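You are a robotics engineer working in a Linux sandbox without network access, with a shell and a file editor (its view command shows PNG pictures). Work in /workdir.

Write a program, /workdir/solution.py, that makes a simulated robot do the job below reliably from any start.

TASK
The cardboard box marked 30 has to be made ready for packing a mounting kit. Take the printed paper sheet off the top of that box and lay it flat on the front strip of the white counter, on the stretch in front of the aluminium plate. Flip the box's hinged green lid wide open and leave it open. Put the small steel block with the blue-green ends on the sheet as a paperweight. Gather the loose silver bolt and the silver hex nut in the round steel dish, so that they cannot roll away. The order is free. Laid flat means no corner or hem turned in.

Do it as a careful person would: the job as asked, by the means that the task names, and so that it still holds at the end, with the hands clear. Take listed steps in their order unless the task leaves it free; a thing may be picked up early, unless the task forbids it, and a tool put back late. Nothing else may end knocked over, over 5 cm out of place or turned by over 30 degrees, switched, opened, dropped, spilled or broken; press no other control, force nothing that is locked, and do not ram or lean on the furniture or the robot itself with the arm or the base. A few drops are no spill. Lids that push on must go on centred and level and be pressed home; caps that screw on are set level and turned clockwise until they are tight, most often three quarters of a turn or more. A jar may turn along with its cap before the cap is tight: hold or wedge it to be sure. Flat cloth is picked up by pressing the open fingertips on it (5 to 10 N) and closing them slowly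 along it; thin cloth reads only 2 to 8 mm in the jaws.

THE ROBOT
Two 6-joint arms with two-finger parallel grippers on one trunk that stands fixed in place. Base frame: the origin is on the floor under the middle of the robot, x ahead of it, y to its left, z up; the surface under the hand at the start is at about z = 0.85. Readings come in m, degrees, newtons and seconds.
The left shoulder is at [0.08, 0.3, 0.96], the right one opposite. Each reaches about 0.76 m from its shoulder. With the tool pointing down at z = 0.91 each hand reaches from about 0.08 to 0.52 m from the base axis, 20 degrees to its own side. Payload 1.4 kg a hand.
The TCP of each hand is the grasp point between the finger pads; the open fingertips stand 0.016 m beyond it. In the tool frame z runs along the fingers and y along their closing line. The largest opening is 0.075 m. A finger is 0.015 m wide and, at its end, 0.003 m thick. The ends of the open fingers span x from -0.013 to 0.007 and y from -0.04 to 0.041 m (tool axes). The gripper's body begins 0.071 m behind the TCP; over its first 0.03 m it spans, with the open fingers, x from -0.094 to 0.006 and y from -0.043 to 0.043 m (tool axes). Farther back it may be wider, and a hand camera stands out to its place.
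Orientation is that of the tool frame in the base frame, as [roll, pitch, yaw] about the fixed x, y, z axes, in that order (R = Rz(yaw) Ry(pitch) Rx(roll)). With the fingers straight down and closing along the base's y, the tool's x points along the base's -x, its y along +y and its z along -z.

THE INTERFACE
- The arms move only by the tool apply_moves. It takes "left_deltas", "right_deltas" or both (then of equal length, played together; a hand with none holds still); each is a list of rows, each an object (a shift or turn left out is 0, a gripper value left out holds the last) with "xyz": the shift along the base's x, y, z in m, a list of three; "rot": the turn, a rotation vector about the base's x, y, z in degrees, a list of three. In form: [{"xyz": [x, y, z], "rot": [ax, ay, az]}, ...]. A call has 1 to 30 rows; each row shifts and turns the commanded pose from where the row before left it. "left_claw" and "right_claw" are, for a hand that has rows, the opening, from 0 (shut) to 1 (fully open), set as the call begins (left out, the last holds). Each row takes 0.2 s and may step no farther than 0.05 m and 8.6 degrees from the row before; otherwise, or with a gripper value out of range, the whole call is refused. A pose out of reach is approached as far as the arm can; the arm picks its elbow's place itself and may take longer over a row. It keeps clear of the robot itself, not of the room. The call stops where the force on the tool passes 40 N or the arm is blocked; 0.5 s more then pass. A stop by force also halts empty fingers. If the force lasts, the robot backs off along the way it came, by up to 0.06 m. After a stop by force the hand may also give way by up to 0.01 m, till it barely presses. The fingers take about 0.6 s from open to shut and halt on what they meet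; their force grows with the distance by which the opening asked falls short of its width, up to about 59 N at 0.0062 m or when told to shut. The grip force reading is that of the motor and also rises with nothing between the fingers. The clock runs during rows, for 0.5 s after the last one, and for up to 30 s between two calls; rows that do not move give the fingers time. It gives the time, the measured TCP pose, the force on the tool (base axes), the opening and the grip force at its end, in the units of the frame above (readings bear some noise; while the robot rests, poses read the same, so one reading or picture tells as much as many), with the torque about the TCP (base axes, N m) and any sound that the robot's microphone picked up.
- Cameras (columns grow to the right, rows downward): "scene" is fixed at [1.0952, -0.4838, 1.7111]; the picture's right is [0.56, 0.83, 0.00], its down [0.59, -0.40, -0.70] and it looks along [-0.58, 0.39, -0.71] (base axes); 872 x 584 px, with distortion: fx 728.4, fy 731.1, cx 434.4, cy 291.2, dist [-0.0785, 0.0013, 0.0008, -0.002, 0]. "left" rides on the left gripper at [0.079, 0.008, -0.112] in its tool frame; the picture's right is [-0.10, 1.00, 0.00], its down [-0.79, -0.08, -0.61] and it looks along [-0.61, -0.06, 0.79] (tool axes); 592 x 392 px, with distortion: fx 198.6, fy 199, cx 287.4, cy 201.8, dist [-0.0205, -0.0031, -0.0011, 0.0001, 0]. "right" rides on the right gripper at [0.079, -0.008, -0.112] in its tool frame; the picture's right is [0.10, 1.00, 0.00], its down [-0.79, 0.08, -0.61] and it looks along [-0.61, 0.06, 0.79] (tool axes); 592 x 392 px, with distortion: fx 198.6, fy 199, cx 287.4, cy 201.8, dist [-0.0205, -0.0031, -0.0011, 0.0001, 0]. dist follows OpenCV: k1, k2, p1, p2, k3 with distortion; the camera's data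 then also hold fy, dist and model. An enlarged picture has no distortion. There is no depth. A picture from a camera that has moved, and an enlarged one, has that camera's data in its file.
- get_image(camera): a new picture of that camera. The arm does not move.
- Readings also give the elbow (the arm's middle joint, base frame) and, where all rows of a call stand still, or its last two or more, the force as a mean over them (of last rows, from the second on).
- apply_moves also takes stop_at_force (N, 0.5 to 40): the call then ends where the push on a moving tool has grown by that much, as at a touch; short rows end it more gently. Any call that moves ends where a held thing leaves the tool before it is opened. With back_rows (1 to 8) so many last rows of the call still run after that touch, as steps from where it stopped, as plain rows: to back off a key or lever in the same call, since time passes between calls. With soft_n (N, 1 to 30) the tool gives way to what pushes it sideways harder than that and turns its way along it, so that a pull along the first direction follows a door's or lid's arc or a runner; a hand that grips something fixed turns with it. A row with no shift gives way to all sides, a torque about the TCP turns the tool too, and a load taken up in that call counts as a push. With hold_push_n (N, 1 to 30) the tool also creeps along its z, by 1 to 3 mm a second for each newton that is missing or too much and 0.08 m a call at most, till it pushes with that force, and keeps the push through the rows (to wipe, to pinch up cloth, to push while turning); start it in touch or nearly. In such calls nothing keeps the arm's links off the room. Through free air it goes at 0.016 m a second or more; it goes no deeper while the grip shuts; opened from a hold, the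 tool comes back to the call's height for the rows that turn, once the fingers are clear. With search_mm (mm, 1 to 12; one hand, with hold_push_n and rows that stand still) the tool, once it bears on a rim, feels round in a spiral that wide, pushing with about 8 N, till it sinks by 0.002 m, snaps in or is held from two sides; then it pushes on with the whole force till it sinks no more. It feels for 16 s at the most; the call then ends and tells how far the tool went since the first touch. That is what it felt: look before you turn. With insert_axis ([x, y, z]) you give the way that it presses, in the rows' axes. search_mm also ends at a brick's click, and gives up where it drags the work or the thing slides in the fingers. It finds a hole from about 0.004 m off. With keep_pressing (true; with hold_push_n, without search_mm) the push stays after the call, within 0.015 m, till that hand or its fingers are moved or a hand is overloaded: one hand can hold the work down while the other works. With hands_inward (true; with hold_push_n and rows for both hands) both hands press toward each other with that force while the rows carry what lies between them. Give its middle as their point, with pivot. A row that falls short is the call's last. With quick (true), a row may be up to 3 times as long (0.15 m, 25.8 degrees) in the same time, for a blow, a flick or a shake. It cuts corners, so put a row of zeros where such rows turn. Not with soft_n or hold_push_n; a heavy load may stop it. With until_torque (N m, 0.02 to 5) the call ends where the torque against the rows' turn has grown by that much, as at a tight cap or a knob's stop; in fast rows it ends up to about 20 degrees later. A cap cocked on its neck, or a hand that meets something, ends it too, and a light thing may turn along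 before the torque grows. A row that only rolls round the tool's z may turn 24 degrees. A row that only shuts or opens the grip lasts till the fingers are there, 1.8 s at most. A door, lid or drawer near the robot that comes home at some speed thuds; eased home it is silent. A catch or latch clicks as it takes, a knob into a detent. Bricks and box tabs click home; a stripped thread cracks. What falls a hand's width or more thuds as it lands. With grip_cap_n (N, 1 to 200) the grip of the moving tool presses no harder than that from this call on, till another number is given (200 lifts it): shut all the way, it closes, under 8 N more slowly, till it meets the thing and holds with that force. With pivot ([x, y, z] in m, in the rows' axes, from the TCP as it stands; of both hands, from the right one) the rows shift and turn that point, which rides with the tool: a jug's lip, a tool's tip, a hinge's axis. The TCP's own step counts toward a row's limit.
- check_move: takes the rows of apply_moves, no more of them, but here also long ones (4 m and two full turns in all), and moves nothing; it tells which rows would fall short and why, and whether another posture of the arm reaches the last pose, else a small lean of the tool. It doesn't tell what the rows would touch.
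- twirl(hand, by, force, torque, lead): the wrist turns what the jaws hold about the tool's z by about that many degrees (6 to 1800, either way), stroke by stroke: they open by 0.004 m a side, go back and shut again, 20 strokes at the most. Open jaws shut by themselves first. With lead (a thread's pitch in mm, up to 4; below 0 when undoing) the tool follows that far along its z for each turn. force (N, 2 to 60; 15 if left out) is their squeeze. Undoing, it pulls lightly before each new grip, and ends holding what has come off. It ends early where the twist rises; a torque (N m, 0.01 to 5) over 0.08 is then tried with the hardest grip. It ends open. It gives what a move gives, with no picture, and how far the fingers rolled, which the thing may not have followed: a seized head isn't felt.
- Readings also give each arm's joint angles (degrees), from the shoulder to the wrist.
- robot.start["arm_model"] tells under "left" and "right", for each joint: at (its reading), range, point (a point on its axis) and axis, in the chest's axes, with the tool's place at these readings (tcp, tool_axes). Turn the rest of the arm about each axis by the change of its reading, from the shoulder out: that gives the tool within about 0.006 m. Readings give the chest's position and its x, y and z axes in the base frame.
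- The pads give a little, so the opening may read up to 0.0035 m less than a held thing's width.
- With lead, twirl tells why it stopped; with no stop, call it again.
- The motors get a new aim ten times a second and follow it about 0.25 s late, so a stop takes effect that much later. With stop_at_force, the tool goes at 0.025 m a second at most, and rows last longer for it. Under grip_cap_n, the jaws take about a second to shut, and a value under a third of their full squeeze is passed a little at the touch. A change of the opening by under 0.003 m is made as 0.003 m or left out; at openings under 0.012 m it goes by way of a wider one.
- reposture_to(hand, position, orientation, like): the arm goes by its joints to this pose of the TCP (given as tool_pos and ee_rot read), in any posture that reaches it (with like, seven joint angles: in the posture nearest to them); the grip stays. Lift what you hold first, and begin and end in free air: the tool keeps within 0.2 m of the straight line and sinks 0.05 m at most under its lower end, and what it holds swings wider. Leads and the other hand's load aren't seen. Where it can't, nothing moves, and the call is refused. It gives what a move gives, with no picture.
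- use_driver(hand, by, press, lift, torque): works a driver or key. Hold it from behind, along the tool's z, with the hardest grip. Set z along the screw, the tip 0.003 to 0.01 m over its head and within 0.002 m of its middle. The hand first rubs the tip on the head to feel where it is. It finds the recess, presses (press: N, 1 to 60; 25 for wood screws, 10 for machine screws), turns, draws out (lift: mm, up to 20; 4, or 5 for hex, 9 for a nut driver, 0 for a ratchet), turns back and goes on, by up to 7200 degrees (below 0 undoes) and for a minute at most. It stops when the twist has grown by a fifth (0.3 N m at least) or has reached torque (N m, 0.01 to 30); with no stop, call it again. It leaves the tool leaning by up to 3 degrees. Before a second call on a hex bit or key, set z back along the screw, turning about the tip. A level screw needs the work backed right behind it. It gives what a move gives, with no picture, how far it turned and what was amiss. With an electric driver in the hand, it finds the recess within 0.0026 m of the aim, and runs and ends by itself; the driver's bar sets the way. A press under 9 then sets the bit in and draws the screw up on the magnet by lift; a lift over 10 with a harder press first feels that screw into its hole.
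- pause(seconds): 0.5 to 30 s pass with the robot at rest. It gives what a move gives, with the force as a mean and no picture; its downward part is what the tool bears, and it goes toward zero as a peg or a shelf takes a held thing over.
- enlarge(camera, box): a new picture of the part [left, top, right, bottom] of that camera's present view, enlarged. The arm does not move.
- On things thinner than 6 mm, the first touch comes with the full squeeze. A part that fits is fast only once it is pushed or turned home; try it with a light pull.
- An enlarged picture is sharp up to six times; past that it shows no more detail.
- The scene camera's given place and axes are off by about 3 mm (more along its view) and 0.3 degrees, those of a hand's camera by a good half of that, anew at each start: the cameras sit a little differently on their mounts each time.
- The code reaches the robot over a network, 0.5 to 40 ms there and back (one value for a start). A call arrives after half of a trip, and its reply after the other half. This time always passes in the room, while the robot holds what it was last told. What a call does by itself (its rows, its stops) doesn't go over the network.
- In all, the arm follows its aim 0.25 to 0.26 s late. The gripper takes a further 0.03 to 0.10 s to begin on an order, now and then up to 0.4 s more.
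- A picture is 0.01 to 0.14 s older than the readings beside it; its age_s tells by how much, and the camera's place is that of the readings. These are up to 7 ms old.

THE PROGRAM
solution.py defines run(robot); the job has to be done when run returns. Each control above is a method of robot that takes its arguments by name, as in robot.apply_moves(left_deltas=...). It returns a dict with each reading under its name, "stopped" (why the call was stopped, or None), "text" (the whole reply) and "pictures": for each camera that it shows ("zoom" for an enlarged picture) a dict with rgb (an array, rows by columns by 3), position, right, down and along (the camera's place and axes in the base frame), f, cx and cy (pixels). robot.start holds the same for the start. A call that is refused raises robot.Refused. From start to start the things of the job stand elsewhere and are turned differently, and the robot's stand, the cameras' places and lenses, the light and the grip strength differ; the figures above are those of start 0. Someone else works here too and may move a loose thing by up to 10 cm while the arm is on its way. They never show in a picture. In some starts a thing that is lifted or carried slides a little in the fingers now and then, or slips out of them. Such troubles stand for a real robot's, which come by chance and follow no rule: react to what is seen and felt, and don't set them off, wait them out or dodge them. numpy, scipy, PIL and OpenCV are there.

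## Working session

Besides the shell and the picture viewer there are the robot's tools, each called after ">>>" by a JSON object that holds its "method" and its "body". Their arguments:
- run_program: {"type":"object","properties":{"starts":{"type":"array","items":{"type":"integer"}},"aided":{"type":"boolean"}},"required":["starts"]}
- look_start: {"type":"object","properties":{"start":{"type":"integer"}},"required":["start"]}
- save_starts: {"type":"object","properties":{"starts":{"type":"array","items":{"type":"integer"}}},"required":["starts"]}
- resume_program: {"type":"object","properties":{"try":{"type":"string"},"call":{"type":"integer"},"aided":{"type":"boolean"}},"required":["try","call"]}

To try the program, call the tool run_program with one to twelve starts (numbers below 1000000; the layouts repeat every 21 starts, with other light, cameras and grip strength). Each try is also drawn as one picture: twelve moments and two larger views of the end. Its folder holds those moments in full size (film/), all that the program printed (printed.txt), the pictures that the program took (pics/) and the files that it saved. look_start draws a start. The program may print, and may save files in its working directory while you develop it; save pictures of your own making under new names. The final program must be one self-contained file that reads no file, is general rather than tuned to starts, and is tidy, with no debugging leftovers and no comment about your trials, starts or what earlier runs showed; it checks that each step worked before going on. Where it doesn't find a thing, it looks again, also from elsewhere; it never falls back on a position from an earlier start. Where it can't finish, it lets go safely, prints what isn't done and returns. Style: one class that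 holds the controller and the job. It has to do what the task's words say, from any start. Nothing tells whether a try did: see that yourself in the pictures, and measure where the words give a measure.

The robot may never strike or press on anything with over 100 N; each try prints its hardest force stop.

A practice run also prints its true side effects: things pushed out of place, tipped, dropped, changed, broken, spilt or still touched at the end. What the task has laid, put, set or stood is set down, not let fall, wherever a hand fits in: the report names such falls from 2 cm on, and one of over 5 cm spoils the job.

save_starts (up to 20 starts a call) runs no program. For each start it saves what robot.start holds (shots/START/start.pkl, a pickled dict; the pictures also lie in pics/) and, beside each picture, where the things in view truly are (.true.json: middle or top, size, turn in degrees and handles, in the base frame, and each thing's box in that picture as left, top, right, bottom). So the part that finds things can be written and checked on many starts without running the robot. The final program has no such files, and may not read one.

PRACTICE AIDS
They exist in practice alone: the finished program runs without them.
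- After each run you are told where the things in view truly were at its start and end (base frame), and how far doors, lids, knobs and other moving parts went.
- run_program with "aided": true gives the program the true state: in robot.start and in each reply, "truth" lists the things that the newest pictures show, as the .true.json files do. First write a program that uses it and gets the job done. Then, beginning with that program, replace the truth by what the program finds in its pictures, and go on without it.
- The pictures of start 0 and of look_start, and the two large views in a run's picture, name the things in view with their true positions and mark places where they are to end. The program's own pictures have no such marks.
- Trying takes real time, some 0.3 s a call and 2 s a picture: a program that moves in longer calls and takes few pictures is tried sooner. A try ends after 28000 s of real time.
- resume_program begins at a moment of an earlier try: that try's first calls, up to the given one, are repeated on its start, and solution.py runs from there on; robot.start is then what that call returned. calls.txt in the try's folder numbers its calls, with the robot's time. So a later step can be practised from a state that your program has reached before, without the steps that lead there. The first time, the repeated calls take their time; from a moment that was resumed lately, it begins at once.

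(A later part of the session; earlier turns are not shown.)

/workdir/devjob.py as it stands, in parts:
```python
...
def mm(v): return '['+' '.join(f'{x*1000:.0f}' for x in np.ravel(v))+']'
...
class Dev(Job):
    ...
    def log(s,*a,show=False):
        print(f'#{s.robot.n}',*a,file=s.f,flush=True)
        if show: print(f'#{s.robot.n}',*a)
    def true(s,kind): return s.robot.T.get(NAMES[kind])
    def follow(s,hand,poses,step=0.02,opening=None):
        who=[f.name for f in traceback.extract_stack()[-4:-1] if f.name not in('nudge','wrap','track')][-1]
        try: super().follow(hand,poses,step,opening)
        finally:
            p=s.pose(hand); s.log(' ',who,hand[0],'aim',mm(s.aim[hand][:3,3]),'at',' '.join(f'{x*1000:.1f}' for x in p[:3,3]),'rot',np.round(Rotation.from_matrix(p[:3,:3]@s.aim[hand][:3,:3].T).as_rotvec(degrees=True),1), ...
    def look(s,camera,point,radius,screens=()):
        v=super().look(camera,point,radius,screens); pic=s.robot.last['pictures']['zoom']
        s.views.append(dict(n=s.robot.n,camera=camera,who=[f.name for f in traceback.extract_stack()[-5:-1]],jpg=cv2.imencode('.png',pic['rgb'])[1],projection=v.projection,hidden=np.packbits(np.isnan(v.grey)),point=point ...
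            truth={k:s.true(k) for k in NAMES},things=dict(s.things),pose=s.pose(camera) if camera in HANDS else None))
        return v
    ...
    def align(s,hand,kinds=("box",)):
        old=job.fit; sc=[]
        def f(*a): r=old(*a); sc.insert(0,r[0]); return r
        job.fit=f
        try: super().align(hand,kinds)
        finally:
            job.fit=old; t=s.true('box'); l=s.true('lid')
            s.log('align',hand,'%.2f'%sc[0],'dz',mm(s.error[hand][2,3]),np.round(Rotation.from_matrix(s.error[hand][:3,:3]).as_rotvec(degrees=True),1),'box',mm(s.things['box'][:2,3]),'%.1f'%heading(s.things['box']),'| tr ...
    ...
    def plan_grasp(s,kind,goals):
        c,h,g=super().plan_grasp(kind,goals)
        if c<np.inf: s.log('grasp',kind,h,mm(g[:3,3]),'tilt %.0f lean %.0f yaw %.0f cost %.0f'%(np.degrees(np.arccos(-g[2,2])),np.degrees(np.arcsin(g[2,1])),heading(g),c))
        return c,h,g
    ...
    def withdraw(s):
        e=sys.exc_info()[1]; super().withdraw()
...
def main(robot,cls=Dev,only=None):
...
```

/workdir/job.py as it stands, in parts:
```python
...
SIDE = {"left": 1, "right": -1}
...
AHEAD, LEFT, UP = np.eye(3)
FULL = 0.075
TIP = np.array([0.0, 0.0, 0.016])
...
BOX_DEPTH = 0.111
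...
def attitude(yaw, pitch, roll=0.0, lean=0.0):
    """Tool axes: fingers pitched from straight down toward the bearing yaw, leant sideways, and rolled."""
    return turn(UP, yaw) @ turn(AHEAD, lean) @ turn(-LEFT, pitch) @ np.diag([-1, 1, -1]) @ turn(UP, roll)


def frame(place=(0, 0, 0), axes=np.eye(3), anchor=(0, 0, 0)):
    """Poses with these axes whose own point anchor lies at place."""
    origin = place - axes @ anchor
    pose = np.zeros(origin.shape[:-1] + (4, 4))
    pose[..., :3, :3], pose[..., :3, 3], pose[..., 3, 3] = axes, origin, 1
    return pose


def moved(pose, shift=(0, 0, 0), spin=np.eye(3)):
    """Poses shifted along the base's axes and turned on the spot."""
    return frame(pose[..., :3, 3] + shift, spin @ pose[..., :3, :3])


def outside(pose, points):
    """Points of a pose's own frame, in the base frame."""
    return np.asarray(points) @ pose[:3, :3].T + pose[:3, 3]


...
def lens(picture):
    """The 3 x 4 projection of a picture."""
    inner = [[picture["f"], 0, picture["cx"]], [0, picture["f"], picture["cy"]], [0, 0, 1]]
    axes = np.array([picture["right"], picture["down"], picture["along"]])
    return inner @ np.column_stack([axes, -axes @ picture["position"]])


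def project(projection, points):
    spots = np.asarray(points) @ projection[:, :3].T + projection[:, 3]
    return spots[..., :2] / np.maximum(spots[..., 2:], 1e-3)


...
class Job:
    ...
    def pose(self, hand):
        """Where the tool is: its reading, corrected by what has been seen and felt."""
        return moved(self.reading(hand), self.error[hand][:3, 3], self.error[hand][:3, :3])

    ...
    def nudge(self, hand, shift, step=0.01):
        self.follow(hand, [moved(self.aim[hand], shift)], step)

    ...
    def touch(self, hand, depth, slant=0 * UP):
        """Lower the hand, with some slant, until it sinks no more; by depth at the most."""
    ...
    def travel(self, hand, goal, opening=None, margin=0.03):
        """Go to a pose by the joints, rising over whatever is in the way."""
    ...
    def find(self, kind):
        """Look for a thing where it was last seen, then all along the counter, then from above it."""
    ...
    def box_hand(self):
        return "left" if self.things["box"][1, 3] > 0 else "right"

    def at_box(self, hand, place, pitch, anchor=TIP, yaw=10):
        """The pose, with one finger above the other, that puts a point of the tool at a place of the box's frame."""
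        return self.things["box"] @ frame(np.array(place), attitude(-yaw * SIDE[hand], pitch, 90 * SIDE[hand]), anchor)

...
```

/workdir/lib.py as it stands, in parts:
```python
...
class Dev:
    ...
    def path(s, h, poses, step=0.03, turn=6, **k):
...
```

```bash
cd /workdir && cat > exp.py <<'E'
from devjob import *
import devjob
class Exp(Dev):
    plan=[]
    def tr(s):
        s.robot.enlarge(camera='scene',box=[int(v) for v in (*(s.px-[72,48]),*(s.px+[72,48]))]); t=s.true('sheet'); c=np.array(t['corners']) if 'corners' in t else None
        s.yaw=np.degrees(np.arctan2(*(c[3]-c[0]+c[2]-c[1])[1::-1])) if c is not None else 0
        return np.array(t['centre'][:2])
    def stroke(s,hand,roll,pitch,opening,depth,length,press):
        front=-BOX_DEPTH/2
        pad=TIP+(opening/2*SIDE[hand]*LEFT if roll else 0.005*AHEAD)
        def above(d,h): return s.things['box']@frame(np.array([front+d,0,h]),attitude(-10*SIDE[hand],pitch,roll*SIDE[hand]),pad)
        s.travel(hand,above(depth,0.085),opening)
        P=[s.tr()]; y0=s.yaw; X=[]
        s.follow(hand,[above(depth,0.018)],0.015)
        back=-s.things['box'][:3,0]
        s.touch(hand,0.04,0.3*back)
        gap=(s.pose(hand)-s.aim[hand])[2,3]
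        if press>gap: s.nudge(hand,(press-gap)*(0.5*back-UP),0.004)
        x0=outside(s.pose(hand),pad)[0]; P.append(s.tr())
        for _ in range(14):
            if (x0-outside(s.pose(hand),pad)[0])*np.sign(length)>abs(length)-0.002: break
            s.nudge(hand,0.006*back*np.sign(length),0.003)
        x1=outside(s.pose(hand),pad)[0]; d=(s.pose(hand)-s.aim[hand])[2,3]; tilt=np.degrees(np.arccos(-s.pose(hand)[2,2])); P.append(s.tr())
        s.follow(hand, [moved(s.aim[hand], (s.pose(hand) - s.aim[hand])[:3, 3] + 0.005 * UP)], 0.008)
        s.nudge(hand,0.08*UP); P.append(s.tr())
        s.log('STROKE',roll,pitch,opening,'len',mm(x0-x1),'press',mm(d),'tilt %.0f'%tilt,'gain press/stroke/lift',mm(-np.diff(P,axis=0)[:,0]),'at',mm(P[-1]),'dyaw %.1f'%(s.yaw-y0),show=True)
        return P[-1][0]
    def run(s):
        s.withdraw(); s.bench=s.things['sheet']=s.find('box'); s.find('sheet')
        s.px=project(lens(s.robot.start['pictures']['scene']),s.bench[:3,3])
        hand=s.box_hand()
        s.travel(hand, s.at_box(hand, [-0.1, 0, 0.05], 42), FULL); s.align(hand,['box','sheet'])
        x=x0=s.tr()[0]; print(list(s.true('sheet')))
        for roll,pitch,opening,depth,press in s.plan:
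            x=s.stroke(hand,roll,pitch,opening,depth,0.016,press)
            if x0-x>0.015: x=s.stroke(hand,90,50,0.075,0.018,-0.016,0.02)
E
cat > solution.py <<'E'
import sys; sys.path.insert(0,'/workdir')
import devjob,job,exp
exp.Exp.plan=[(90,42,0.075,0.04,0.018),(90,50,0.075,0.034,0.018),(90,56,0.068,0.026,0.018),(0,52,0.0,0.045,0.018),(0,52,0.06,0.045,0.012)]
def run(robot): devjob.main(robot,exp.Exp)
E
```

```text
(no output)
```

>>> {"method": "resume_program", "body": {"try": "029_start16", "call": 91, "aided": true}}

```text
start 16: the program crashed; ended at 184 s after 74 calls; force stops 0; side effects: none; picture: runs/030_start16/film.png
truly, at the start (base frame, m): printed paper sheet middle [0.695, 0.095, 0.918], its own corners [[0.641, 0.178, 0.918], [0.642, 0.013, 0.92], [0.749, 0.013, 0.918], [0.748, 0.178, 0.919]], 100% lying open; counter front strip top [0.455, 0.12, 0.85], turned -90.0 degrees; white cardboard box lid middle [0.691, 0.095, 0.916], turned to -0.0 degrees (shut 0.0, open 165.0); small sample block middle [0.404, 0.205, 0.859], turned 131.0 degrees; bolt middle [0.572, -0.017, 0.859], turned -56.0 degrees; parts dish top [0.458, -0.279, 0.864], turned 105.0 degrees; nut middle [0.462, 0.057, 0.854], turned 0.0 degrees; steel parts dish middle [0.458, -0.279, 0.871], turned 105.0 degrees; dark laptop down key middle [0.72, 0.306, 0.868], slid to -0.0 (shut 0.0, open 0.002); dark laptop up key middle [0.72, 0.324, 0.868], slid to -0.0 (shut 0.0, open 0.002); dark laptop right key middle [0.721, 0.288, 0.868], slid to -0.0 (shut 0.0, open 0.002); dark laptop left key middle [0.719, 0.342, 0.868], slid to -0.0 (shut 0.0, open 0.002); dark laptop ctrl key middle [0.718, 0.36, 0.868], slid to -0.0 (shut 0.0, open 0.002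); dark laptop alt key middle [0.718, 0.377, 0.868], slid to -0.0 (shut 0.0, open 0.002); dark laptop shift key middle [0.738, 0.322, 0.868], slid to -0.0 (shut 0.0, open 0.002); dark laptop end key middle [0.74, 0.289, 0.868], slid to -0.0 (shut 0.0, open 0.002)
truly, at the end (base frame, m): printed paper sheet middle [0.68, 0.098, 0.918], its own corners [[0.62, 0.175, 0.918], [0.634, 0.011, 0.92], [0.741, 0.02, 0.918], [0.727, 0.184, 0.919]], 100% lying open; counter front strip top [0.455, 0.12, 0.85], turned -90.0 degrees; white cardboard box lid middle [0.691, 0.096, 0.916], turned to -0.0 degrees (shut 0.0, open 165.0); small sample block middle [0.404, 0.205, 0.859], turned 131.0 degrees; bolt middle [0.479, -0.273, 0.873], turned -80.0 degrees; parts dish top [0.458, -0.279, 0.864], turned 106.0 degrees; nut middle [0.431, -0.277, 0.868], turned 2.0 degrees; white cardboard box middle [0.696, 0.096, 0.886], turned -90.0 degrees; dark laptop right key middle [0.721, 0.288, 0.868], slid to -0.0 (shut 0.0, open 0.002); dark laptop end key middle [0.74, 0.289, 0.868], slid to -0.0 (shut 0.0, open 0.002); dark laptop down key middle [0.72, 0.306, 0.868], slid to -0.0 (shut 0.0, open 0.002); dark laptop pgdn key middle [0.758, 0.289, 0.868], slid to -0.0 (shut 0.0, open 0.002); dark laptop pgup key middle [0.777, 0.29, 0.868], slid to -0.0 (shut 0.0, open 0.002); dark laptop up key middle [0.72, 0.324, 0.868], slid to -0.0 (shut 0.0, open 0.002); dark laptop shift key middle [0.738, 0.322, 0.868], slid to -0.0 (shut 0.0, open 0.002); brass round connector middle [0.849, 0.005, 0.863], turned 1.0 degrees
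truly, parts that move: white cardboard box lid turns from 0 (shut) to 165 (open) degrees: -0 at the start, -0 to -0 on the way, -0 at the end; dark laptop down key slides from 0 (shut) to 2 (open) mm: -0 at the start, -0 to -0 on the way, -0 at the end; dark laptop up key slides from 0 (shut) to 2 (open) mm: -0 at the start, -0 to -0 on the way, -0 at the end; dark laptop right key slides from 0 (shut) to 2 (open) mm: -0 at the start, -0 to -0 on the way, -0 at the end; dark laptop left key slides from 0 (shut) to 2 (open) mm: -0 at the start, -0 to -0 on the way, -0 at the end; dark laptop ctrl key slides from 0 (shut) to 2 (open) mm: -0 at the start, -0 to -0 on the way, -0 at the end; dark laptop alt key slides from 0 (shut) to 2 (open) mm: -0 at the start, -0 to -0 on the way, -0 at the end; dark laptop shift key slides from 0 (shut) to 2 (open) mm: -0 at the start, -0 to -0 on the way, -0 at the end
['name', 'centre', 'corners', 'top_z', 'own_corners', 'lies_open']
#30 STROKE 90 42 0.075 len [15] press [17] tilt 46 gain press/stroke/lift [-5 2 -0] at [698 96] dyaw -358.1
#51 STROKE 90 50 0.075 len [19] press [18] tilt 54 gain press/stroke/lift [-1 2 -0] at [697 95] dyaw -0.3
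#72 STROKE 90 56 0.068 len [20] press [16] tilt 60 gain press/stroke/lift [-1 18 -0] at [680 98] dyaw 3.2
Traceback (most recent call last):
  File "solution.py", line 4, in run
    def run(robot): devjob.main(robot,exp.Exp)
                    ~~~~~~~~~~~^^^^^^^^^^^^^^^
  File "/workdir/devjob.py", line 88, in main
    try: d.run()
         ~~~~~^^
  File "/workdir/exp.py", line 36, in run
    x=s.stroke(hand,roll,pitch,opening,depth,0.016,press)
  File "/workdir/exp.py", line 13, in stroke
    s.travel(hand,above(depth,0.085),opening)
    ~~~~~~~~^^^^^^^^^^^^^^^^^^^^^^^^^^^^^^^^^
  File "/workdir/job.py", line 479, in travel
    self.follow(hand, [*moved(path, np.outer(ndimage.maximum_filter1d(lifts, 3), UP)), goal], 0.04, opening)
    ~~~~~~~~~~~^^^^^^^^^^^^^^^^^^^^^^^^^^^^^^^^^^^^^^^^^^^^^^^^^^^^^^^^^^^^^^^^^^^^^^^^^^^^^^^^^^^^^^^^^^^^^
  File "/workdir/devjob.py", line 36, in follow
    try: super().follow(hand,poses,step,opening)
         ~~~~~~~~~~~~~~^^^^^^^^^^^^^^^^^^^^^^^^^
  File "/workdir/job.py", line 407, in follow
    raise RuntimeError(f"the {hand} hand was stopped ({reply['stopped'] or 'out of reach'})")
RuntimeError: the left hand was stopped (out of reach)
```

```bash
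cd /workdir; wc -l job.py; sed -n 1,520p job.py
```

```text
1028 job.py
"""Make the box marked 30 ready for packing: bolt and nut into the dish, sheet onto the counter,
lid wide open, block onto the sheet.

Poses are 4 x 4 matrices in the base frame, in metres; angles are in degrees. A thing's own x axis
points away from the robot when it stands square to it.
"""
from contextlib import suppress
from functools import partial
from types import SimpleNamespace

import cv2
import numpy as np
from scipy import ndimage
from scipy.spatial.transform import Rotation

HANDS = ("left", "right")
SIDE = {"left": 1, "right": -1}
MOTORS = [0, 1, 3, 4, 5, 6]
TRIES = (4, 2, 0)

AHEAD, LEFT, UP = np.eye(3)
FULL = 0.075
TIP = np.array([0.0, 0.0, 0.016])
PINCH = np.array([0.0, 0.0, 0.012])

COUNTER = 0.85
DISH_FLOOR, RIM = 0.864, 0.892
BOX_TOP = 0.917
BOX_DEPTH = 0.111
SHEET_DEPTH, SHEET_WIDTH = 0.107, 0.165
OVERHANG, BITE = 0.036, 0.02
PRESS = 0.03
# The part of the counter's front strip that lies before the plate: least and greatest x and y, from the box's first place.
STRETCH = np.array([[-0.365, -0.215], [-0.115, 0.1]])
AJAR, WIDE_OPEN = 25, 147
AWKWARD = 70


# ---------------------------------------------------------------------------------------- geometry

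def turn(axis, degrees):
    """Rotation matrices about an axis."""
    cross, angles = np.cross(np.eye(3), axis), np.radians(degrees)[..., None, None]
    return np.eye(3) + np.sin(angles) * cross + (1 - np.cos(angles)) * (cross @ cross)


def attitude(yaw, pitch, roll=0.0, lean=0.0):
    """Tool axes: fingers pitched from straight down toward the bearing yaw, leant sideways, and rolled."""
    return turn(UP, yaw) @ turn(AHEAD, lean) @ turn(-LEFT, pitch) @ np.diag([-1, 1, -1]) @ turn(UP, roll)


def frame(place=(0, 0, 0), axes=np.eye(3), anchor=(0, 0, 0)):
    """Poses with these axes whose own point anchor lies at place."""
    origin = place - axes @ anchor
    pose = np.zeros(origin.shape[:-1] + (4, 4))
    pose[..., :3, :3], pose[..., :3, 3], pose[..., 3, 3] = axes, origin, 1
    return pose


def moved(pose, shift=(0, 0, 0), spin=np.eye(3)):
    """Poses shifted along the base's axes and turned on the spot."""
    return frame(pose[..., :3, 3] + shift, spin @ pose[..., :3, :3])


def outside(pose, points):
    """Points of a pose's own frame, in the base frame."""
    return np.asarray(points) @ pose[:3, :3].T + pose[:3, 3]


def spread(poses, points):
    """The same points of many poses' own frames, in the base frame."""
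    return points @ np.swapaxes(poses[..., :3, :3], -1, -2) + poses[..., None, :3, 3]


def inside(pose, points):
    """Points of the base frame, in a pose's own frame."""
    return (np.asarray(points) - pose[:3, 3]) @ pose[:3, :3]


def heading(pose):
    return np.degrees(np.arctan2(pose[1, 0], pose[0, 0]))


def apart(pose, other):
    """The level distance between two poses."""
    return np.linalg.norm(pose[:2, 3] - other[:2, 3])


def lattice(*ranges):
    """All combinations of the given values, one to a row."""
    return np.stack(np.meshgrid(*ranges, indexing="ij"), -1).reshape(-1, len(ranges)).astype(float)


def fingers(opening):
    """Points on the two fingers, in the tool frame."""
    across, through, back = lattice(np.linspace(0, 1, 4), [0, 1], [0, 0.1, 0.25, 0.5, 0.75, 1]).T
    finger = np.column_stack([0.005 - across * (0.011 + 0.083 * back ** 1.2),
                              opening / 2 + through * (0.003 + 0.02 * back), TIP[2] - 0.081 * back])
    return finger, finger * [1, -1, 1]


def standing(places, axes, opening):
    """Tool poses that pinch at these places, with the lowest fingertip as high as they are."""
    lowest = ((np.vstack(fingers(opening)) - PINCH) @ axes[..., 2, :, None]).min(-2)
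    return frame(places - lowest * UP, axes, PINCH)


CIRCLE = turn(UP, np.arange(0, 360, 15))[:, :, 0]
PALM = lattice(np.linspace(-0.094, 0.006, 5), np.linspace(-0.043, 0.043, 4), [-0.071, -0.1])
HAND_CAMERA = np.vstack([lattice([0.096], [-0.03, 0.03], [-0.099]), lattice([0.06, 0.11], [-0.03, 0.03], [-0.12])])
WRIST = np.vstack([0.042 * CIRCLE[::3] + [-0.044, 0, z] for z in (-0.14, -0.19)])


# ---------------------------------------------------------------------------- what things look like

def artwork(width, height, bars, discs=()):
    """Log brightness of a printed face, a pixel to the millimetre, from bars and discs of some darkness."""
    ink = np.zeros((4 * height, 4 * width), np.float32)
    for left, top, right, bottom, darkness in bars:
        ink[round(4 * top):round(4 * bottom), round(4 * left):round(4 * right)] = darkness
    for column, row, radius, darkness in discs:
        cv2.circle(ink, (round(4 * column), round(4 * row)), round(4 * radius), darkness, -1)
    return np.log(1 - cv2.resize(ink, (width, height), interpolation=cv2.INTER_AREA))


SHEET_PRINT = artwork(165, 107, [
    (8.5, 8, 35.5, 13.5, .36), (38.5, 8, 52.5, 13.5, .36), (55.5, 8, 80.5, 13.5, .36), (83, 8, 106.5, 13.5, .36),
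    (121.5, 9, 156.5, 13, .2), (8.5, 19.75, 157, 20.5, .7), (8.5, 91.5, 121, 95, .15),
    (13.25, 38.25, 77, 49.25, .7), (23.25, 49, 67.25, 67.75, .7), (13.75, 38.75, 76.5, 48.75, .08),
    (23.75, 48, 66.75, 67.25, .08), (34.25, 49.75, 56.25, 67.75, .7), (34.75, 50.25, 55.75, 68, 0),
    (37, 52.5, 53.5, 76, .65), (12, 75.75, 78, 76.5, .7), (11, 76.5, 77, 80, .1),
    (110, 28.5, 140, 32.5, .3), (110, 34, 143.5, 38, .3), (110, 46.5, 147, 50.5, .3),
    (110, 52.5, 144.5, 56.5, .3), (110, 65, 149, 69, .3), (110, 71, 155, 75, .3)],
    [(102.5, 33.2, 4.5, .55), (102.5, 51.5, 4.5, .55), (102.5, 69.7, 4.5, .55)])
FRONT_PRINT = artwork(168, 61, [
    (0, 0, 45.5, 61, .6), (45.5, 0, 47.5, 61, .2), (13.5, 9, 33.5, 16, .45), (9, 27, 37.5, 44.5, .15),
    (9, 30.5, 18, 41, .45), (22, 27, 24, 44.5, .6), (28, 30.5, 34, 41, .6), (56, 12.5, 93, 20.5, .27),
    (97, 12.5, 132, 20.5, .27), (55.5, 26.5, 132.5, 31, .12), (56, 45.5, 104.5, 51.5, .15),
    (121, 38, 161.5, 56.5, -.08), (123.5, 39, 157.5, 52, .25), (125, 52, 156, 55, .15)])
LID_PRINT = artwork(180, 123, [(6, 6, 174, 117, .6), (45, 68, 135, 78, .35), (49, 88.5, 131, 93.5, .45)],
                    [(90, 38.5, 17, .15), (90, 38.5, 15.75, .6), (85.5, 38.5, 5, .25), (94.5, 38.5, 5, .25)])
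BOX_FRONT = frame([-BOX_DEPTH / 2, 0, -0.0305], turn(LEFT, -90))

# The height of a part's middle; its convex pieces, bare and blue-green; the yaws in which it looks different;
# the width at which it is gripped, and the opening with which the fingers come down round it.
PARTS = {
    "nut": SimpleNamespace(
        middle=0.004, bare=[np.vstack([0.0086 * CIRCLE + z * UP for z in (-0.004, 0.004)])], teal=[],
        yaws=[0], width=0.017, opening=0.045),
    "bolt": SimpleNamespace(
        middle=0.007, bare=[lattice([-0.029, 0.022], [-0.004, 0.004], [-0.004, 0.003]),
                            lattice([0.022, 0.029], [-0.0075, 0.0075], [-0.005, 0.008])], teal=[],
        yaws=range(0, 360, 5), width=0.010, opening=0.04),
    "block": SimpleNamespace(
        middle=0.010, bare=[lattice([-0.0165, 0.0165], [-0.0235, 0.0235], [-0.002, 0.009])],
        teal=[lattice([0.0165 * end, 0.0235 * end], [-0.016, 0.016], [-0.009, 0.007]) for end in (-1, 1)],
        yaws=range(0, 180, 4), width=0.047, opening=FULL),
}
# Half the length, half the width and the height of what the hands have to keep clear of.
BULK = {"nut": (0.009, 0.009, 0.008), "bolt": (0.029, 0.008, 0.017), "block": (0.025, 0.024, 0.019),
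        "box": (BOX_DEPTH / 2, 0.084, BOX_TOP - COUNTER)}
SHEET_CORNERS = lattice([-SHEET_DEPTH / 2, SHEET_DEPTH / 2], [-SHEET_WIDTH / 2, SHEET_WIDTH / 2], [0])
OUTLINES = {"box": lattice([-BOX_DEPTH / 2, BOX_DEPTH / 2], [-0.084, 0.084], [COUNTER - BOX_TOP, 0.002]),
            "dish": np.vstack([0.074 * CIRCLE, 0.066 * CIRCLE + (COUNTER - RIM) * UP])}


# ------------------------------------------------------------------------------------------- vision

def ranked(finds):
    """Pairs of a score and a pose, best first."""
    return sorted(finds, key=lambda each: -each[0])


def lens(picture):
    """The 3 x 4 projection of a picture."""
    inner = [[picture["f"], 0, picture["cx"]], [0, picture["f"], picture["cy"]], [0, 0, 1]]
    axes = np.array([picture["right"], picture["down"], picture["along"]])
    return inner @ np.column_stack([axes, -axes @ picture["position"]])


def project(projection, points):
    spots = np.asarray(points) @ projection[:, :3].T + projection[:, 3]
    return spots[..., :2] / np.maximum(spots[..., 2:], 1e-3)


def develop(rgb, projection, hidden):
    """A view: brightness, sharp edges and tint of a picture, each blank where it is hidden."""
    rgb = rgb.astype(np.float32) + 10
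    grey = np.log(rgb.mean(2))
    bright = grey >= np.percentile(grey, 70)
    relief = np.exp((grey - np.median(grey[bright])) / 2)
    relief = cv2.GaussianBlur(relief, (0, 0), 0.8) - cv2.GaussianBlur(relief, (0, 0), 4)
    steps = [250 * cv2.Sobel(relief, -1, *order) for order in ((1, 0), (0, 1))]
    floor = max(13, 4 * np.median(np.hypot(*steps)[bright]))
    edges = np.float32(cv2.Canny(*np.int16(steps), floor, 2 * floor, L2gradient=True) > 0)
    edges = np.minimum(1, 2.5 * cv2.GaussianBlur(edges, (0, 0), 0.7))
    tint = np.log(cv2.GaussianBlur(rgb, (0, 0), 1) / np.median(rgb[bright], 0))
    grey[hidden] = edges[hidden] = tint[hidden] = np.nan
    return SimpleNamespace(grey=grey, edges=edges, tint=tint, projection=projection,
                           eye=-np.linalg.solve(projection[:, :3], projection[:, 3]))


def rectify(image, view, pose, shape, grain):
    """The x-y plane of a pose as a picture with x up and y to the left; NaN where it is not seen."""
    rows, columns = shape
    grid = grain * np.array([[0, -1, (rows - 1) / 2], [-1, 0, (columns - 1) / 2], [0, 0, 0], [0, 0, 1 / grain]])
    return cv2.warpPerspective(image, view.projection @ pose @ grid, (columns, rows),
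                               flags=cv2.INTER_LINEAR | cv2.WARP_INVERSE_MAP, borderValue=[np.nan] * 3)


def peak(scores, pose, grain):
    """The highest score in a rectified map round a pose, and the pose at which it lies."""
    offset = (np.array(scores.shape) - 1) / 2 - np.unravel_index(scores.argmax(), scores.shape)
    return scores.max(), pose @ frame([*(grain * offset), 0])


def slopes(image, blur, cap=0.25):
    """Smoothed gradients, capped so that no single strong edge rules."""
    steps = np.dstack([cv2.Sobel(image, -1, *order, ksize=1) for order in ((1, 0), (0, 1))])
    steps = cv2.GaussianBlur(np.nan_to_num(steps, copy=False), (0, 0), blur)
    return steps / np.sqrt(np.square(steps).sum(2, keepdims=True) + np.float32(cap / blur) ** 2)


def fit(view, faces, doubt, rounds, seed=0):
    """How well faces(parameters), pairs of a print and its pose, can be made to match a view, and by what parameters."""
    random, doubt = np.random.default_rng(seed), np.array(doubt, float)
    mean, scatter = 0 * doubt, np.diag(doubt ** 2)

    def likeness(parameters):
        seen = [slopes(rectify(view.grey, view, pose, art.shape, 0.001), blur) for art, pose in faces(parameters)]
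        return np.mean([np.vdot(a, b) / np.sqrt(np.vdot(a, a) * np.vdot(b, b) + 1e-6) for a, b in zip(seen, models)])

    for blur in np.geomspace(5, 1.2, rounds):
        models = [slopes(art, blur) for art, _ in faces(mean)]
        tries = random.multivariate_normal(mean, scatter, 20 * len(doubt))
        scores = [likeness(each) - 0.002 * np.sum((each / doubt) ** 2) for each in tries]
        best = tries[np.argsort(scores)[-len(tries) // 6:]]
        scatter = 0.3 * scatter + 0.7 * (best - mean).T @ (best - mean) / len(best)
        mean = best.mean(0)
    return likeness(mean), mean


def spot_print(view, art, centre, radius):
    """Score and pose of a print that lies level near a centre."""
    model = slopes(cv2.resize(art, None, fx=0.5, fy=0.5, interpolation=cv2.INTER_AREA), 1.5)
    shape, found = np.add(model.shape[:2], 2 * int(radius / 0.002)), []
    for level in frame(centre, turn(UP, np.arange(0, 360, 6))):
        seen = slopes(rectify(view.grey, view, level, shape, 0.002), 1.5) + np.float32(0.03)
        found.append(peak(cv2.matchTemplate(seen, model, cv2.TM_CCORR_NORMED), level, 0.002))
    rough = ranked(found)[0][1]

    def placed(change):
        return moved(rough, [*change[:2], 0], turn(UP, change[2]))

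    score, change = fit(view, lambda change: [(art, placed(change))], [0.002, 0.002, 2], 8)
    return score, placed(change)


def spot_rim(view, centre, radius, scales):
    """Score and pose of the dish's round rim near a centre."""
    level, span = frame([*centre[:2], RIM]), 2 * int(radius / 0.0015) + 121
    steps = slopes(rectify(view.grey, view, level, (span, span), 0.0015), 0.7, 0.06) @ [1, 1j]
    seen = np.float32(np.dstack([(steps ** 2).real, (steps ** 2).imag]))
    offsets, found = np.add.outer(1j * np.arange(-60, 61), np.arange(-60, 61)), []
    for scale in scales:
        ring = np.exp(2j * np.angle(offsets) - (np.abs(offsets) - 49 * scale) ** 2 / 2)
        model = np.float32(np.dstack([ring.real, ring.imag]) / np.abs(ring).sum())
        found.append(peak(cv2.matchTemplate(seen, model, cv2.TM_CCORR), level, 0.0015))
    return ranked(found)[0]


def spot_part(view, kind, centre, radius, scales):
    """Scores and poses, best first, of what has a part's shape and colours and lies on plain ground near a centre."""
    part, grain = PARTS[kind], 0.001 if radius < 0.1 else 0.0015
    level = frame(centre + part.middle * UP)
    size = 2 * int((1.5 * BULK[kind][0] + 0.014) / grain) + 1
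    span = 2 * int(radius / grain) + size
    edges = np.nan_to_num(rectify(view.edges, view, level, (2 * span, 2 * span), grain / 2)) > 0.4
    edges = cv2.morphologyEx(np.uint8(edges), cv2.MORPH_CLOSE, np.ones((round(0.007 / grain) | 1,) * 2))
    gaps = ndimage.label(1 - edges)[0]
    solid = edges | (np.bincount(gaps.ravel())[gaps] * (grain / 2) ** 2 < 4 * BULK[kind][0] * BULK[kind][1])
    tint = np.nan_to_num(rectify(view.tint, view, level, (span, span), grain))
    seen = np.dstack([cv2.resize(np.float32(solid), (span, span), interpolation=cv2.INTER_AREA),
                      np.clip((tint[..., 1:].min(2) - tint[..., 0] - 0.25) / 0.2, 0, 1)])

    eye, tried, maps = view.eye - level[:3, 3], lattice(part.yaws, scales), []
    for yaw, scale in tried:
        pieces = [(scale * piece @ turn(UP, yaw).T - eye, 1 + (index >= len(part.bare)))
                  for index, piece in enumerate(part.bare + part.teal)]
        drawn = np.zeros((size, size), np.uint8)
        for rays, colour in sorted(pieces, key=lambda each: -np.linalg.norm(each[0].mean(0)[:2])):
            pixels = size // 2 - (eye - rays * eye[2] / rays[:, 2:])[:, 1::-1] / grain
            cv2.fillConvexPoly(drawn, cv2.convexHull(np.int32(8 * pixels + 0.5)), colour, shift=3)
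        away = grain * cv2.distanceTransform(np.uint8(drawn == 0), cv2.DIST_L2, 3)
        whole, bare, teal, border = (area / max(area.sum(), 1) for area in (
            drawn > 0, drawn == 1, drawn == 2, (away > grain) & (away < 0.008)))
        model = np.dstack([(whole - 1.5 * border) * (0.25 if part.teal else 1), teal - 0.5 * bare - 2 * border])
        maps.append(cv2.matchTemplate(seen, np.float32(model), cv2.TM_CCORR))
    scores, choices = np.max(maps, 0), np.argmax(maps, 0)
    peaks = np.argwhere((scores == ndimage.maximum_filter(scores, size // 2)) & (scores > 0.2))
    return ranked((scores[row, column], frame(centre + grain * np.array([len(scores) // 2 - row, len(scores) // 2 - column, 0]),
                                              turn(UP, tried[choices[row, column], 0]))) for row, column in peaks)


def hinged(box, angle):
    """The lid's pose at an angle: origin on the hinge, free edge along -x, outer side along z."""
    return box @ frame([BOX_DEPTH / 2, 0, 0], turn(LEFT, angle))


def lid_angle(view, box):
    """How far the lid stands open, by where its green outside, its brown inside and its white flap show."""
    red, green, blue = np.moveaxis(view.tint, 2, 0)
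    looks = (green - red > 0.2) & (green - blue > -0.03), red - blue > 0.1, (green > -0.4) & (np.abs(red - blue) < 0.1)
    votes = [np.where(np.isnan(red), 0, 2 * each - 1) for each in looks]

    def support(angle):
        lid, drawn = hinged(box, angle), np.zeros(red.shape, np.uint8)
        eye, flap = inside(lid, view.eye), min(0.02, BOX_DEPTH * np.radians(angle))
        for corners, colour in ((lattice([-BOX_DEPTH, 0], [-0.08, 0.08], [0]), 1 if eye[2] > 0 else 2),
                                (lattice([-BOX_DEPTH], [-0.08, 0.08], [-flap, 0]), 3 if eye[0] < -BOX_DEPTH else 2)):
            cv2.fillConvexPoly(drawn, cv2.convexHull(np.int32(project(view.projection, outside(lid, corners)))), colour)
        return sum(each[drawn == colour].sum() for colour, each in enumerate(votes, 1))

    return max(range(0, 166, 3), key=support)


# ------------------------------------------------------------------------------------------ the job

class Job:
    """The controller and the job. A step that goes wrong raises RuntimeError and is begun afresh."""

    def __init__(self, robot):
        self.robot = robot
        self.now = dict(robot.start)
        self.error = {hand: np.eye(4) for hand in HANDS}
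        self.aim = {hand: self.pose(hand) for hand in HANDS}
        self.opening = dict.fromkeys(HANDS, FULL)
        self.mount = {hand: lens(robot.start["pictures"][hand]) @ self.pose(hand) for hand in HANDS}
        self.busy = set(HANDS)
        self.held = {}
        self.things = {}
        self.blanks = {kind: [] for kind in PARTS}
        self.lost = set()
        self.lid = self.catches = self.acts = 0
        self.random = np.random.default_rng(0)
        self.bench = None

    # --- arms

    def reading(self, hand):
        axes = Rotation.from_euler("xyz", self.now[hand + "_ee_rot"], degrees=True).as_matrix()
        return frame(np.array(self.now[hand + "_tool_pos"]), axes)

    def pose(self, hand):
        """Where the tool is: its reading, corrected by what has been seen and felt."""
        return moved(self.reading(hand), self.error[hand][:3, 3], self.error[hand][:3, :3])

    def correct(self, hand, shift, spin=np.eye(3)):
        self.error[hand] = moved(self.error[hand], shift, spin)
        self.aim[hand] = moved(self.aim[hand], shift, spin)

    def forward(self, hand, joints):
        """Tool poses and Jacobians for rows of joint angles."""
        model, chest = self.robot.start["arm_model"][hand], np.array(self.now["chest position"])
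        spin, shift, points, axes = np.tile(np.eye(3), (len(joints), 1, 1)), 0, [], []
        for angles, motor in zip(joints.T, MOTORS):
            point, axis = model["point"][motor] + chest, np.array(model["axis"][motor])
            points.append(spin @ point + shift)
            axes.append(spin @ axis)
            spin = spin @ turn(axis, angles - model["at"][motor])
            shift = points[-1] - spin @ point
        place, points, axes = spin @ (model["tcp"] + chest) + shift, np.stack(points, 1), np.stack(axes, 1)
        jacobian = np.concatenate([np.cross(axes, place[:, None] - points), 0.2 * axes], 2).transpose(0, 2, 1)
        return frame(place, spin @ Rotation.from_matrix(np.transpose(model["tool_axes"])).as_matrix()), jacobian

    def inverse(self, hand, poses):
        """Joint angles for rows of tool poses, and which of them are within easy reach."""
        limits = np.array(self.robot.start["arm_model"][hand]["range"])[MOTORS].T
        low, high = limits + [[5, 5, 30, 5, 10, 5], [-5, -5, -15, -5, -10, -5]]
        joints = np.tile([0.0, 30.0, 90.0, 20.0, 90.0, 0.0], (len(poses), 1))
        for _ in range(20):
            reached, jacobian = self.forward(hand, joints)
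            twist = Rotation.from_matrix(poses[:, :3, :3] @ reached[:, :3, :3].transpose(0, 2, 1)).as_rotvec()
            error = np.hstack([(poses - reached)[:, :3, 3], 0.2 * twist])
            flipped = jacobian.transpose(0, 2, 1)
            step = np.degrees(flipped @ np.linalg.solve(jacobian @ flipped + 1e-4 * np.eye(6), error[..., None]))[..., 0]
            joints = np.clip(joints + step / np.maximum(1, np.abs(step).max(1, keepdims=True) / 25), low, high)
        return joints, np.linalg.norm(error, axis=1) < 1e-3

    def follow(self, hand, poses, step=0.02, opening=None):
        """Lead the commanded pose through poses, at most step to a row."""
        rows, last = [], self.aim[hand]
        for pose in poses:
            shift = (pose - last)[:3, 3]
            twist = Rotation.from_matrix(pose[:3, :3] @ last[:3, :3].T).as_rotvec(degrees=True)
            count = int(np.ceil(max(np.linalg.norm(shift) / step, np.linalg.norm(twist) / min(8, 400 * step), 1e-6)))
            rows += [{"xyz": (shift / count).tolist(), "rot": (twist @ self.error[hand][:3, :3] / count).tolist()}] * count
            last = pose
        self.opening[hand] = self.opening[hand] if opening is None else opening
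        self.busy.add(hand)
        for first in range(0, len(rows), 30):
            reply = self.robot.apply_moves(**{hand + "_deltas": rows[first:first + 30],
                                              hand + "_claw": self.opening[hand] / FULL})
            self.now.update(reply)
            if reply["stopped"] or "out of reach" in reply["text"]:
                self.aim[hand] = self.pose(hand)
                raise RuntimeError(f"the {hand} hand was stopped ({reply['stopped'] or 'out of reach'})")
        self.aim[hand] = last

    def nudge(self, hand, shift, step=0.01):
        self.follow(hand, [moved(self.aim[hand], shift)], step)

    def grip(self, hand, opening):
        """Set the fingers and return the width at which they come to rest."""
        self.follow(hand, [self.aim[hand]] * 4, opening=opening)
        return self.now[hand + "_opening"]

    def track(self, hand, poses, step=0.01):
        """Go through poses one at a time, and make up for the sag and friction of the joints as they show."""
        lead = np.zeros(3)
        for pose in poses:
            self.follow(hand, [moved(pose, lead)], step)
            lead = np.clip(lead + 0.8 * (pose - self.pose(hand))[:3, 3], -0.018, 0.018)

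    def touch(self, hand, depth, slant=0 * UP):
        """Lower the hand, with some slant, until it sinks no more; by depth at the most."""
        heights = [self.pose(hand)[2, 3]]
        while len(heights) < 4 or heights[-3] - heights[-1] > 0.0018:
            if heights[0] - heights[-1] > depth:
                raise RuntimeError(f"the {hand} hand felt nothing under it")
            self.nudge(hand, 0.004 * (slant - UP))
            heights.append(self.pose(hand)[2, 3])

    # --- keeping clear of things

    def relief(self, points, skip):
        """The height of what stands on the counter at these points, with sloping skirts for safety."""
        shapes = []
        for kind, pose in self.things.items():
            x, y, _ = np.moveaxis(np.abs(inside(pose, points)), -1, 0)
            if kind == "dish":
                shapes.append((np.abs(np.hypot(x, y) - 0.067) - 0.008, RIM - COUNTER))
            elif kind in BULK and kind not in skip:
                top = BOX_TOP if kind == "box" else pose[2, 3] + BULK[kind][2]
                shapes.append((np.maximum(x - BULK[kind][0], y - BULK[kind][1]), top - COUNTER))
        if self.bench is not None and "box" not in skip:
            # The plate and the laptops begin abreast of the box's front; the tool rack stands to its right.
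            x, y, _ = np.moveaxis(inside(self.bench, points), -1, 0)
            shapes += [(-0.06 - x, 0.015), (np.maximum(-0.02 - x, y + 0.125), 0.25)]
        return np.max([0 * points[..., 0]] + [height * np.clip(1 - away / 0.012, 0, 1) for away, height in shapes], 0)

    def room(self, poses, opening, skip=(), load=0.0):
        """How far the hand clears everything but the counter under its fingers and its load, of that radius."""
        body = np.vstack([PALM, HAND_CAMERA, WRIST, *fingers(opening)])
        points = np.concatenate([spread(poses, body), (poses @ [*TIP, 1])[..., None, :3] + load * CIRCLE], -2)
        ground = self.relief(points, skip)
        bare = (ground == 0) & (np.arange(ground.shape[-1]) >= len(PALM) + len(HAND_CAMERA) + len(WRIST))
        return np.where(bare, 1, points[..., 2] - COUNTER - ground).min(-1)

    def rate(self, hand, ways, opening, skip=(), load=0.0):
        """A cost for each of some options; ways holds a row of poses for every stage that they pass."""
        ways = np.array(ways)
        joints, reachable = self.inverse(hand, ways.reshape(-1, 4, 4))
        reachable = reachable.reshape(ways.shape[:2]).all(0)
        stretch = np.maximum(0, 50 - joints[:, 2].reshape(ways.shape[:2]).min(0))
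        costs = np.where(reachable, 0.6 * stretch, np.inf)
        room = self.room(ways[:, reachable], opening, skip, load).min(0)
        costs[reachable] += np.where(room < -0.02, np.inf, 2000 * np.maximum(0, 0.018 - room))
        return costs

    def travel(self, hand, goal, opening=None, margin=0.03):
        """Go to a pose by the joints, rising over whatever is in the way."""
        start, end = self.inverse(hand, np.array([self.aim[hand], goal]))[0]
        shares = np.linspace(0, 1, int(np.abs(end - start).max() / 3) + 2)[:, None]
        path = self.forward(hand, start + shares * (end - start))[0]
        held = [self.held[hand]] if hand in self.held else []
        load = BULK[held[0]][0] if held else 0
        lifts = np.clip(margin - self.room(path, self.opening[hand], held, load), 0, 0.1)
        self.follow(hand, [*moved(path, np.outer(ndimage.maximum_filter1d(lifts, 3), UP)), goal], 0.04, opening)

    def withdraw(self):
        """Set down whatever is held, and take the hands out of the way and out of the picture."""
        for hand in sorted(self.busy):
            if hand in self.held:
                kind = self.held.pop(hand)
                if kind in PARTS and self.now[hand + "_opening"] > 0.003:
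                    self.touch(hand, 0.12)
                self.lost.add(kind)
                self.grip(hand, min(FULL, self.now[hand + "_opening"] + 0.015))
            free = moved(self.aim[hand], 0.025 * UP)
            with suppress(RuntimeError):
                self.follow(hand, [free, free @ frame([0, 0, -0.05])])
            self.travel(hand, frame([0.27, 0.36 * SIDE[hand], 1.03], attitude(16 * SIDE[hand], 25)))
            self.correct(hand, -self.error[hand][:3, 3], self.error[hand][:3, :3].T)
            self.busy.remove(hand)

    # --- looking

    def look(self, camera, point, radius, screens=()):
        """A view of what lies within radius of a point; blank behind the camera's own hand and these convex screens."""
        wide = self.robot.start["pictures"][camera]
        size = np.array(wide["rgb"].shape[1::-1])
        projection = self.mount[camera] @ np.linalg.inv(self.pose(camera)) if camera in HANDS else lens(wide)
        share = np.clip(2 * radius * wide["f"] / max(projection[2] @ [*point, 1], 0.01) / size[1], 1 / 6, 1)
        corner = np.clip(project(projection, point) - share * size / 2, 0, (1 - share) * size)
        box = [int(value) for value in (*corner, *(corner + share * size))]
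        picture = self.robot.enlarge(camera=camera, box=box)["pictures"]["zoom"]
        projection, hidden = lens(picture), np.zeros(picture["rgb"].shape[:2], np.uint8)
        if camera in HANDS:
            projection = projection @ self.reading(camera) @ np.linalg.inv(self.pose(camera))
            screens = [*screens, *(outside(self.pose(camera), piece) for piece in (*fingers(self.now[camera + "_opening"]), PALM))]
        for screen in screens:
            padded = (screen[:, None] + 0.003 * lattice(*[(-1, 1)] * 3)).reshape(-1, 3)
            if (padded @ projection[2, :3] + projection[2, 3]).min() > 0.005:
                cv2.fillConvexPoly(hidden, cv2.convexHull(np.int32(project(projection, padded))), 1)
        return develop(picture["rgb"], projection, hidden > 0)

    def glimpse(self, camera, kind, centre, radius):
        """Scores and poses, best first, of what looks like a thing within radius of a centre."""
        centre = np.array([*centre[:2], {"dish": RIM, "sheet": COUNTER, "box": BOX_TOP}.get(kind, centre[2])])
```

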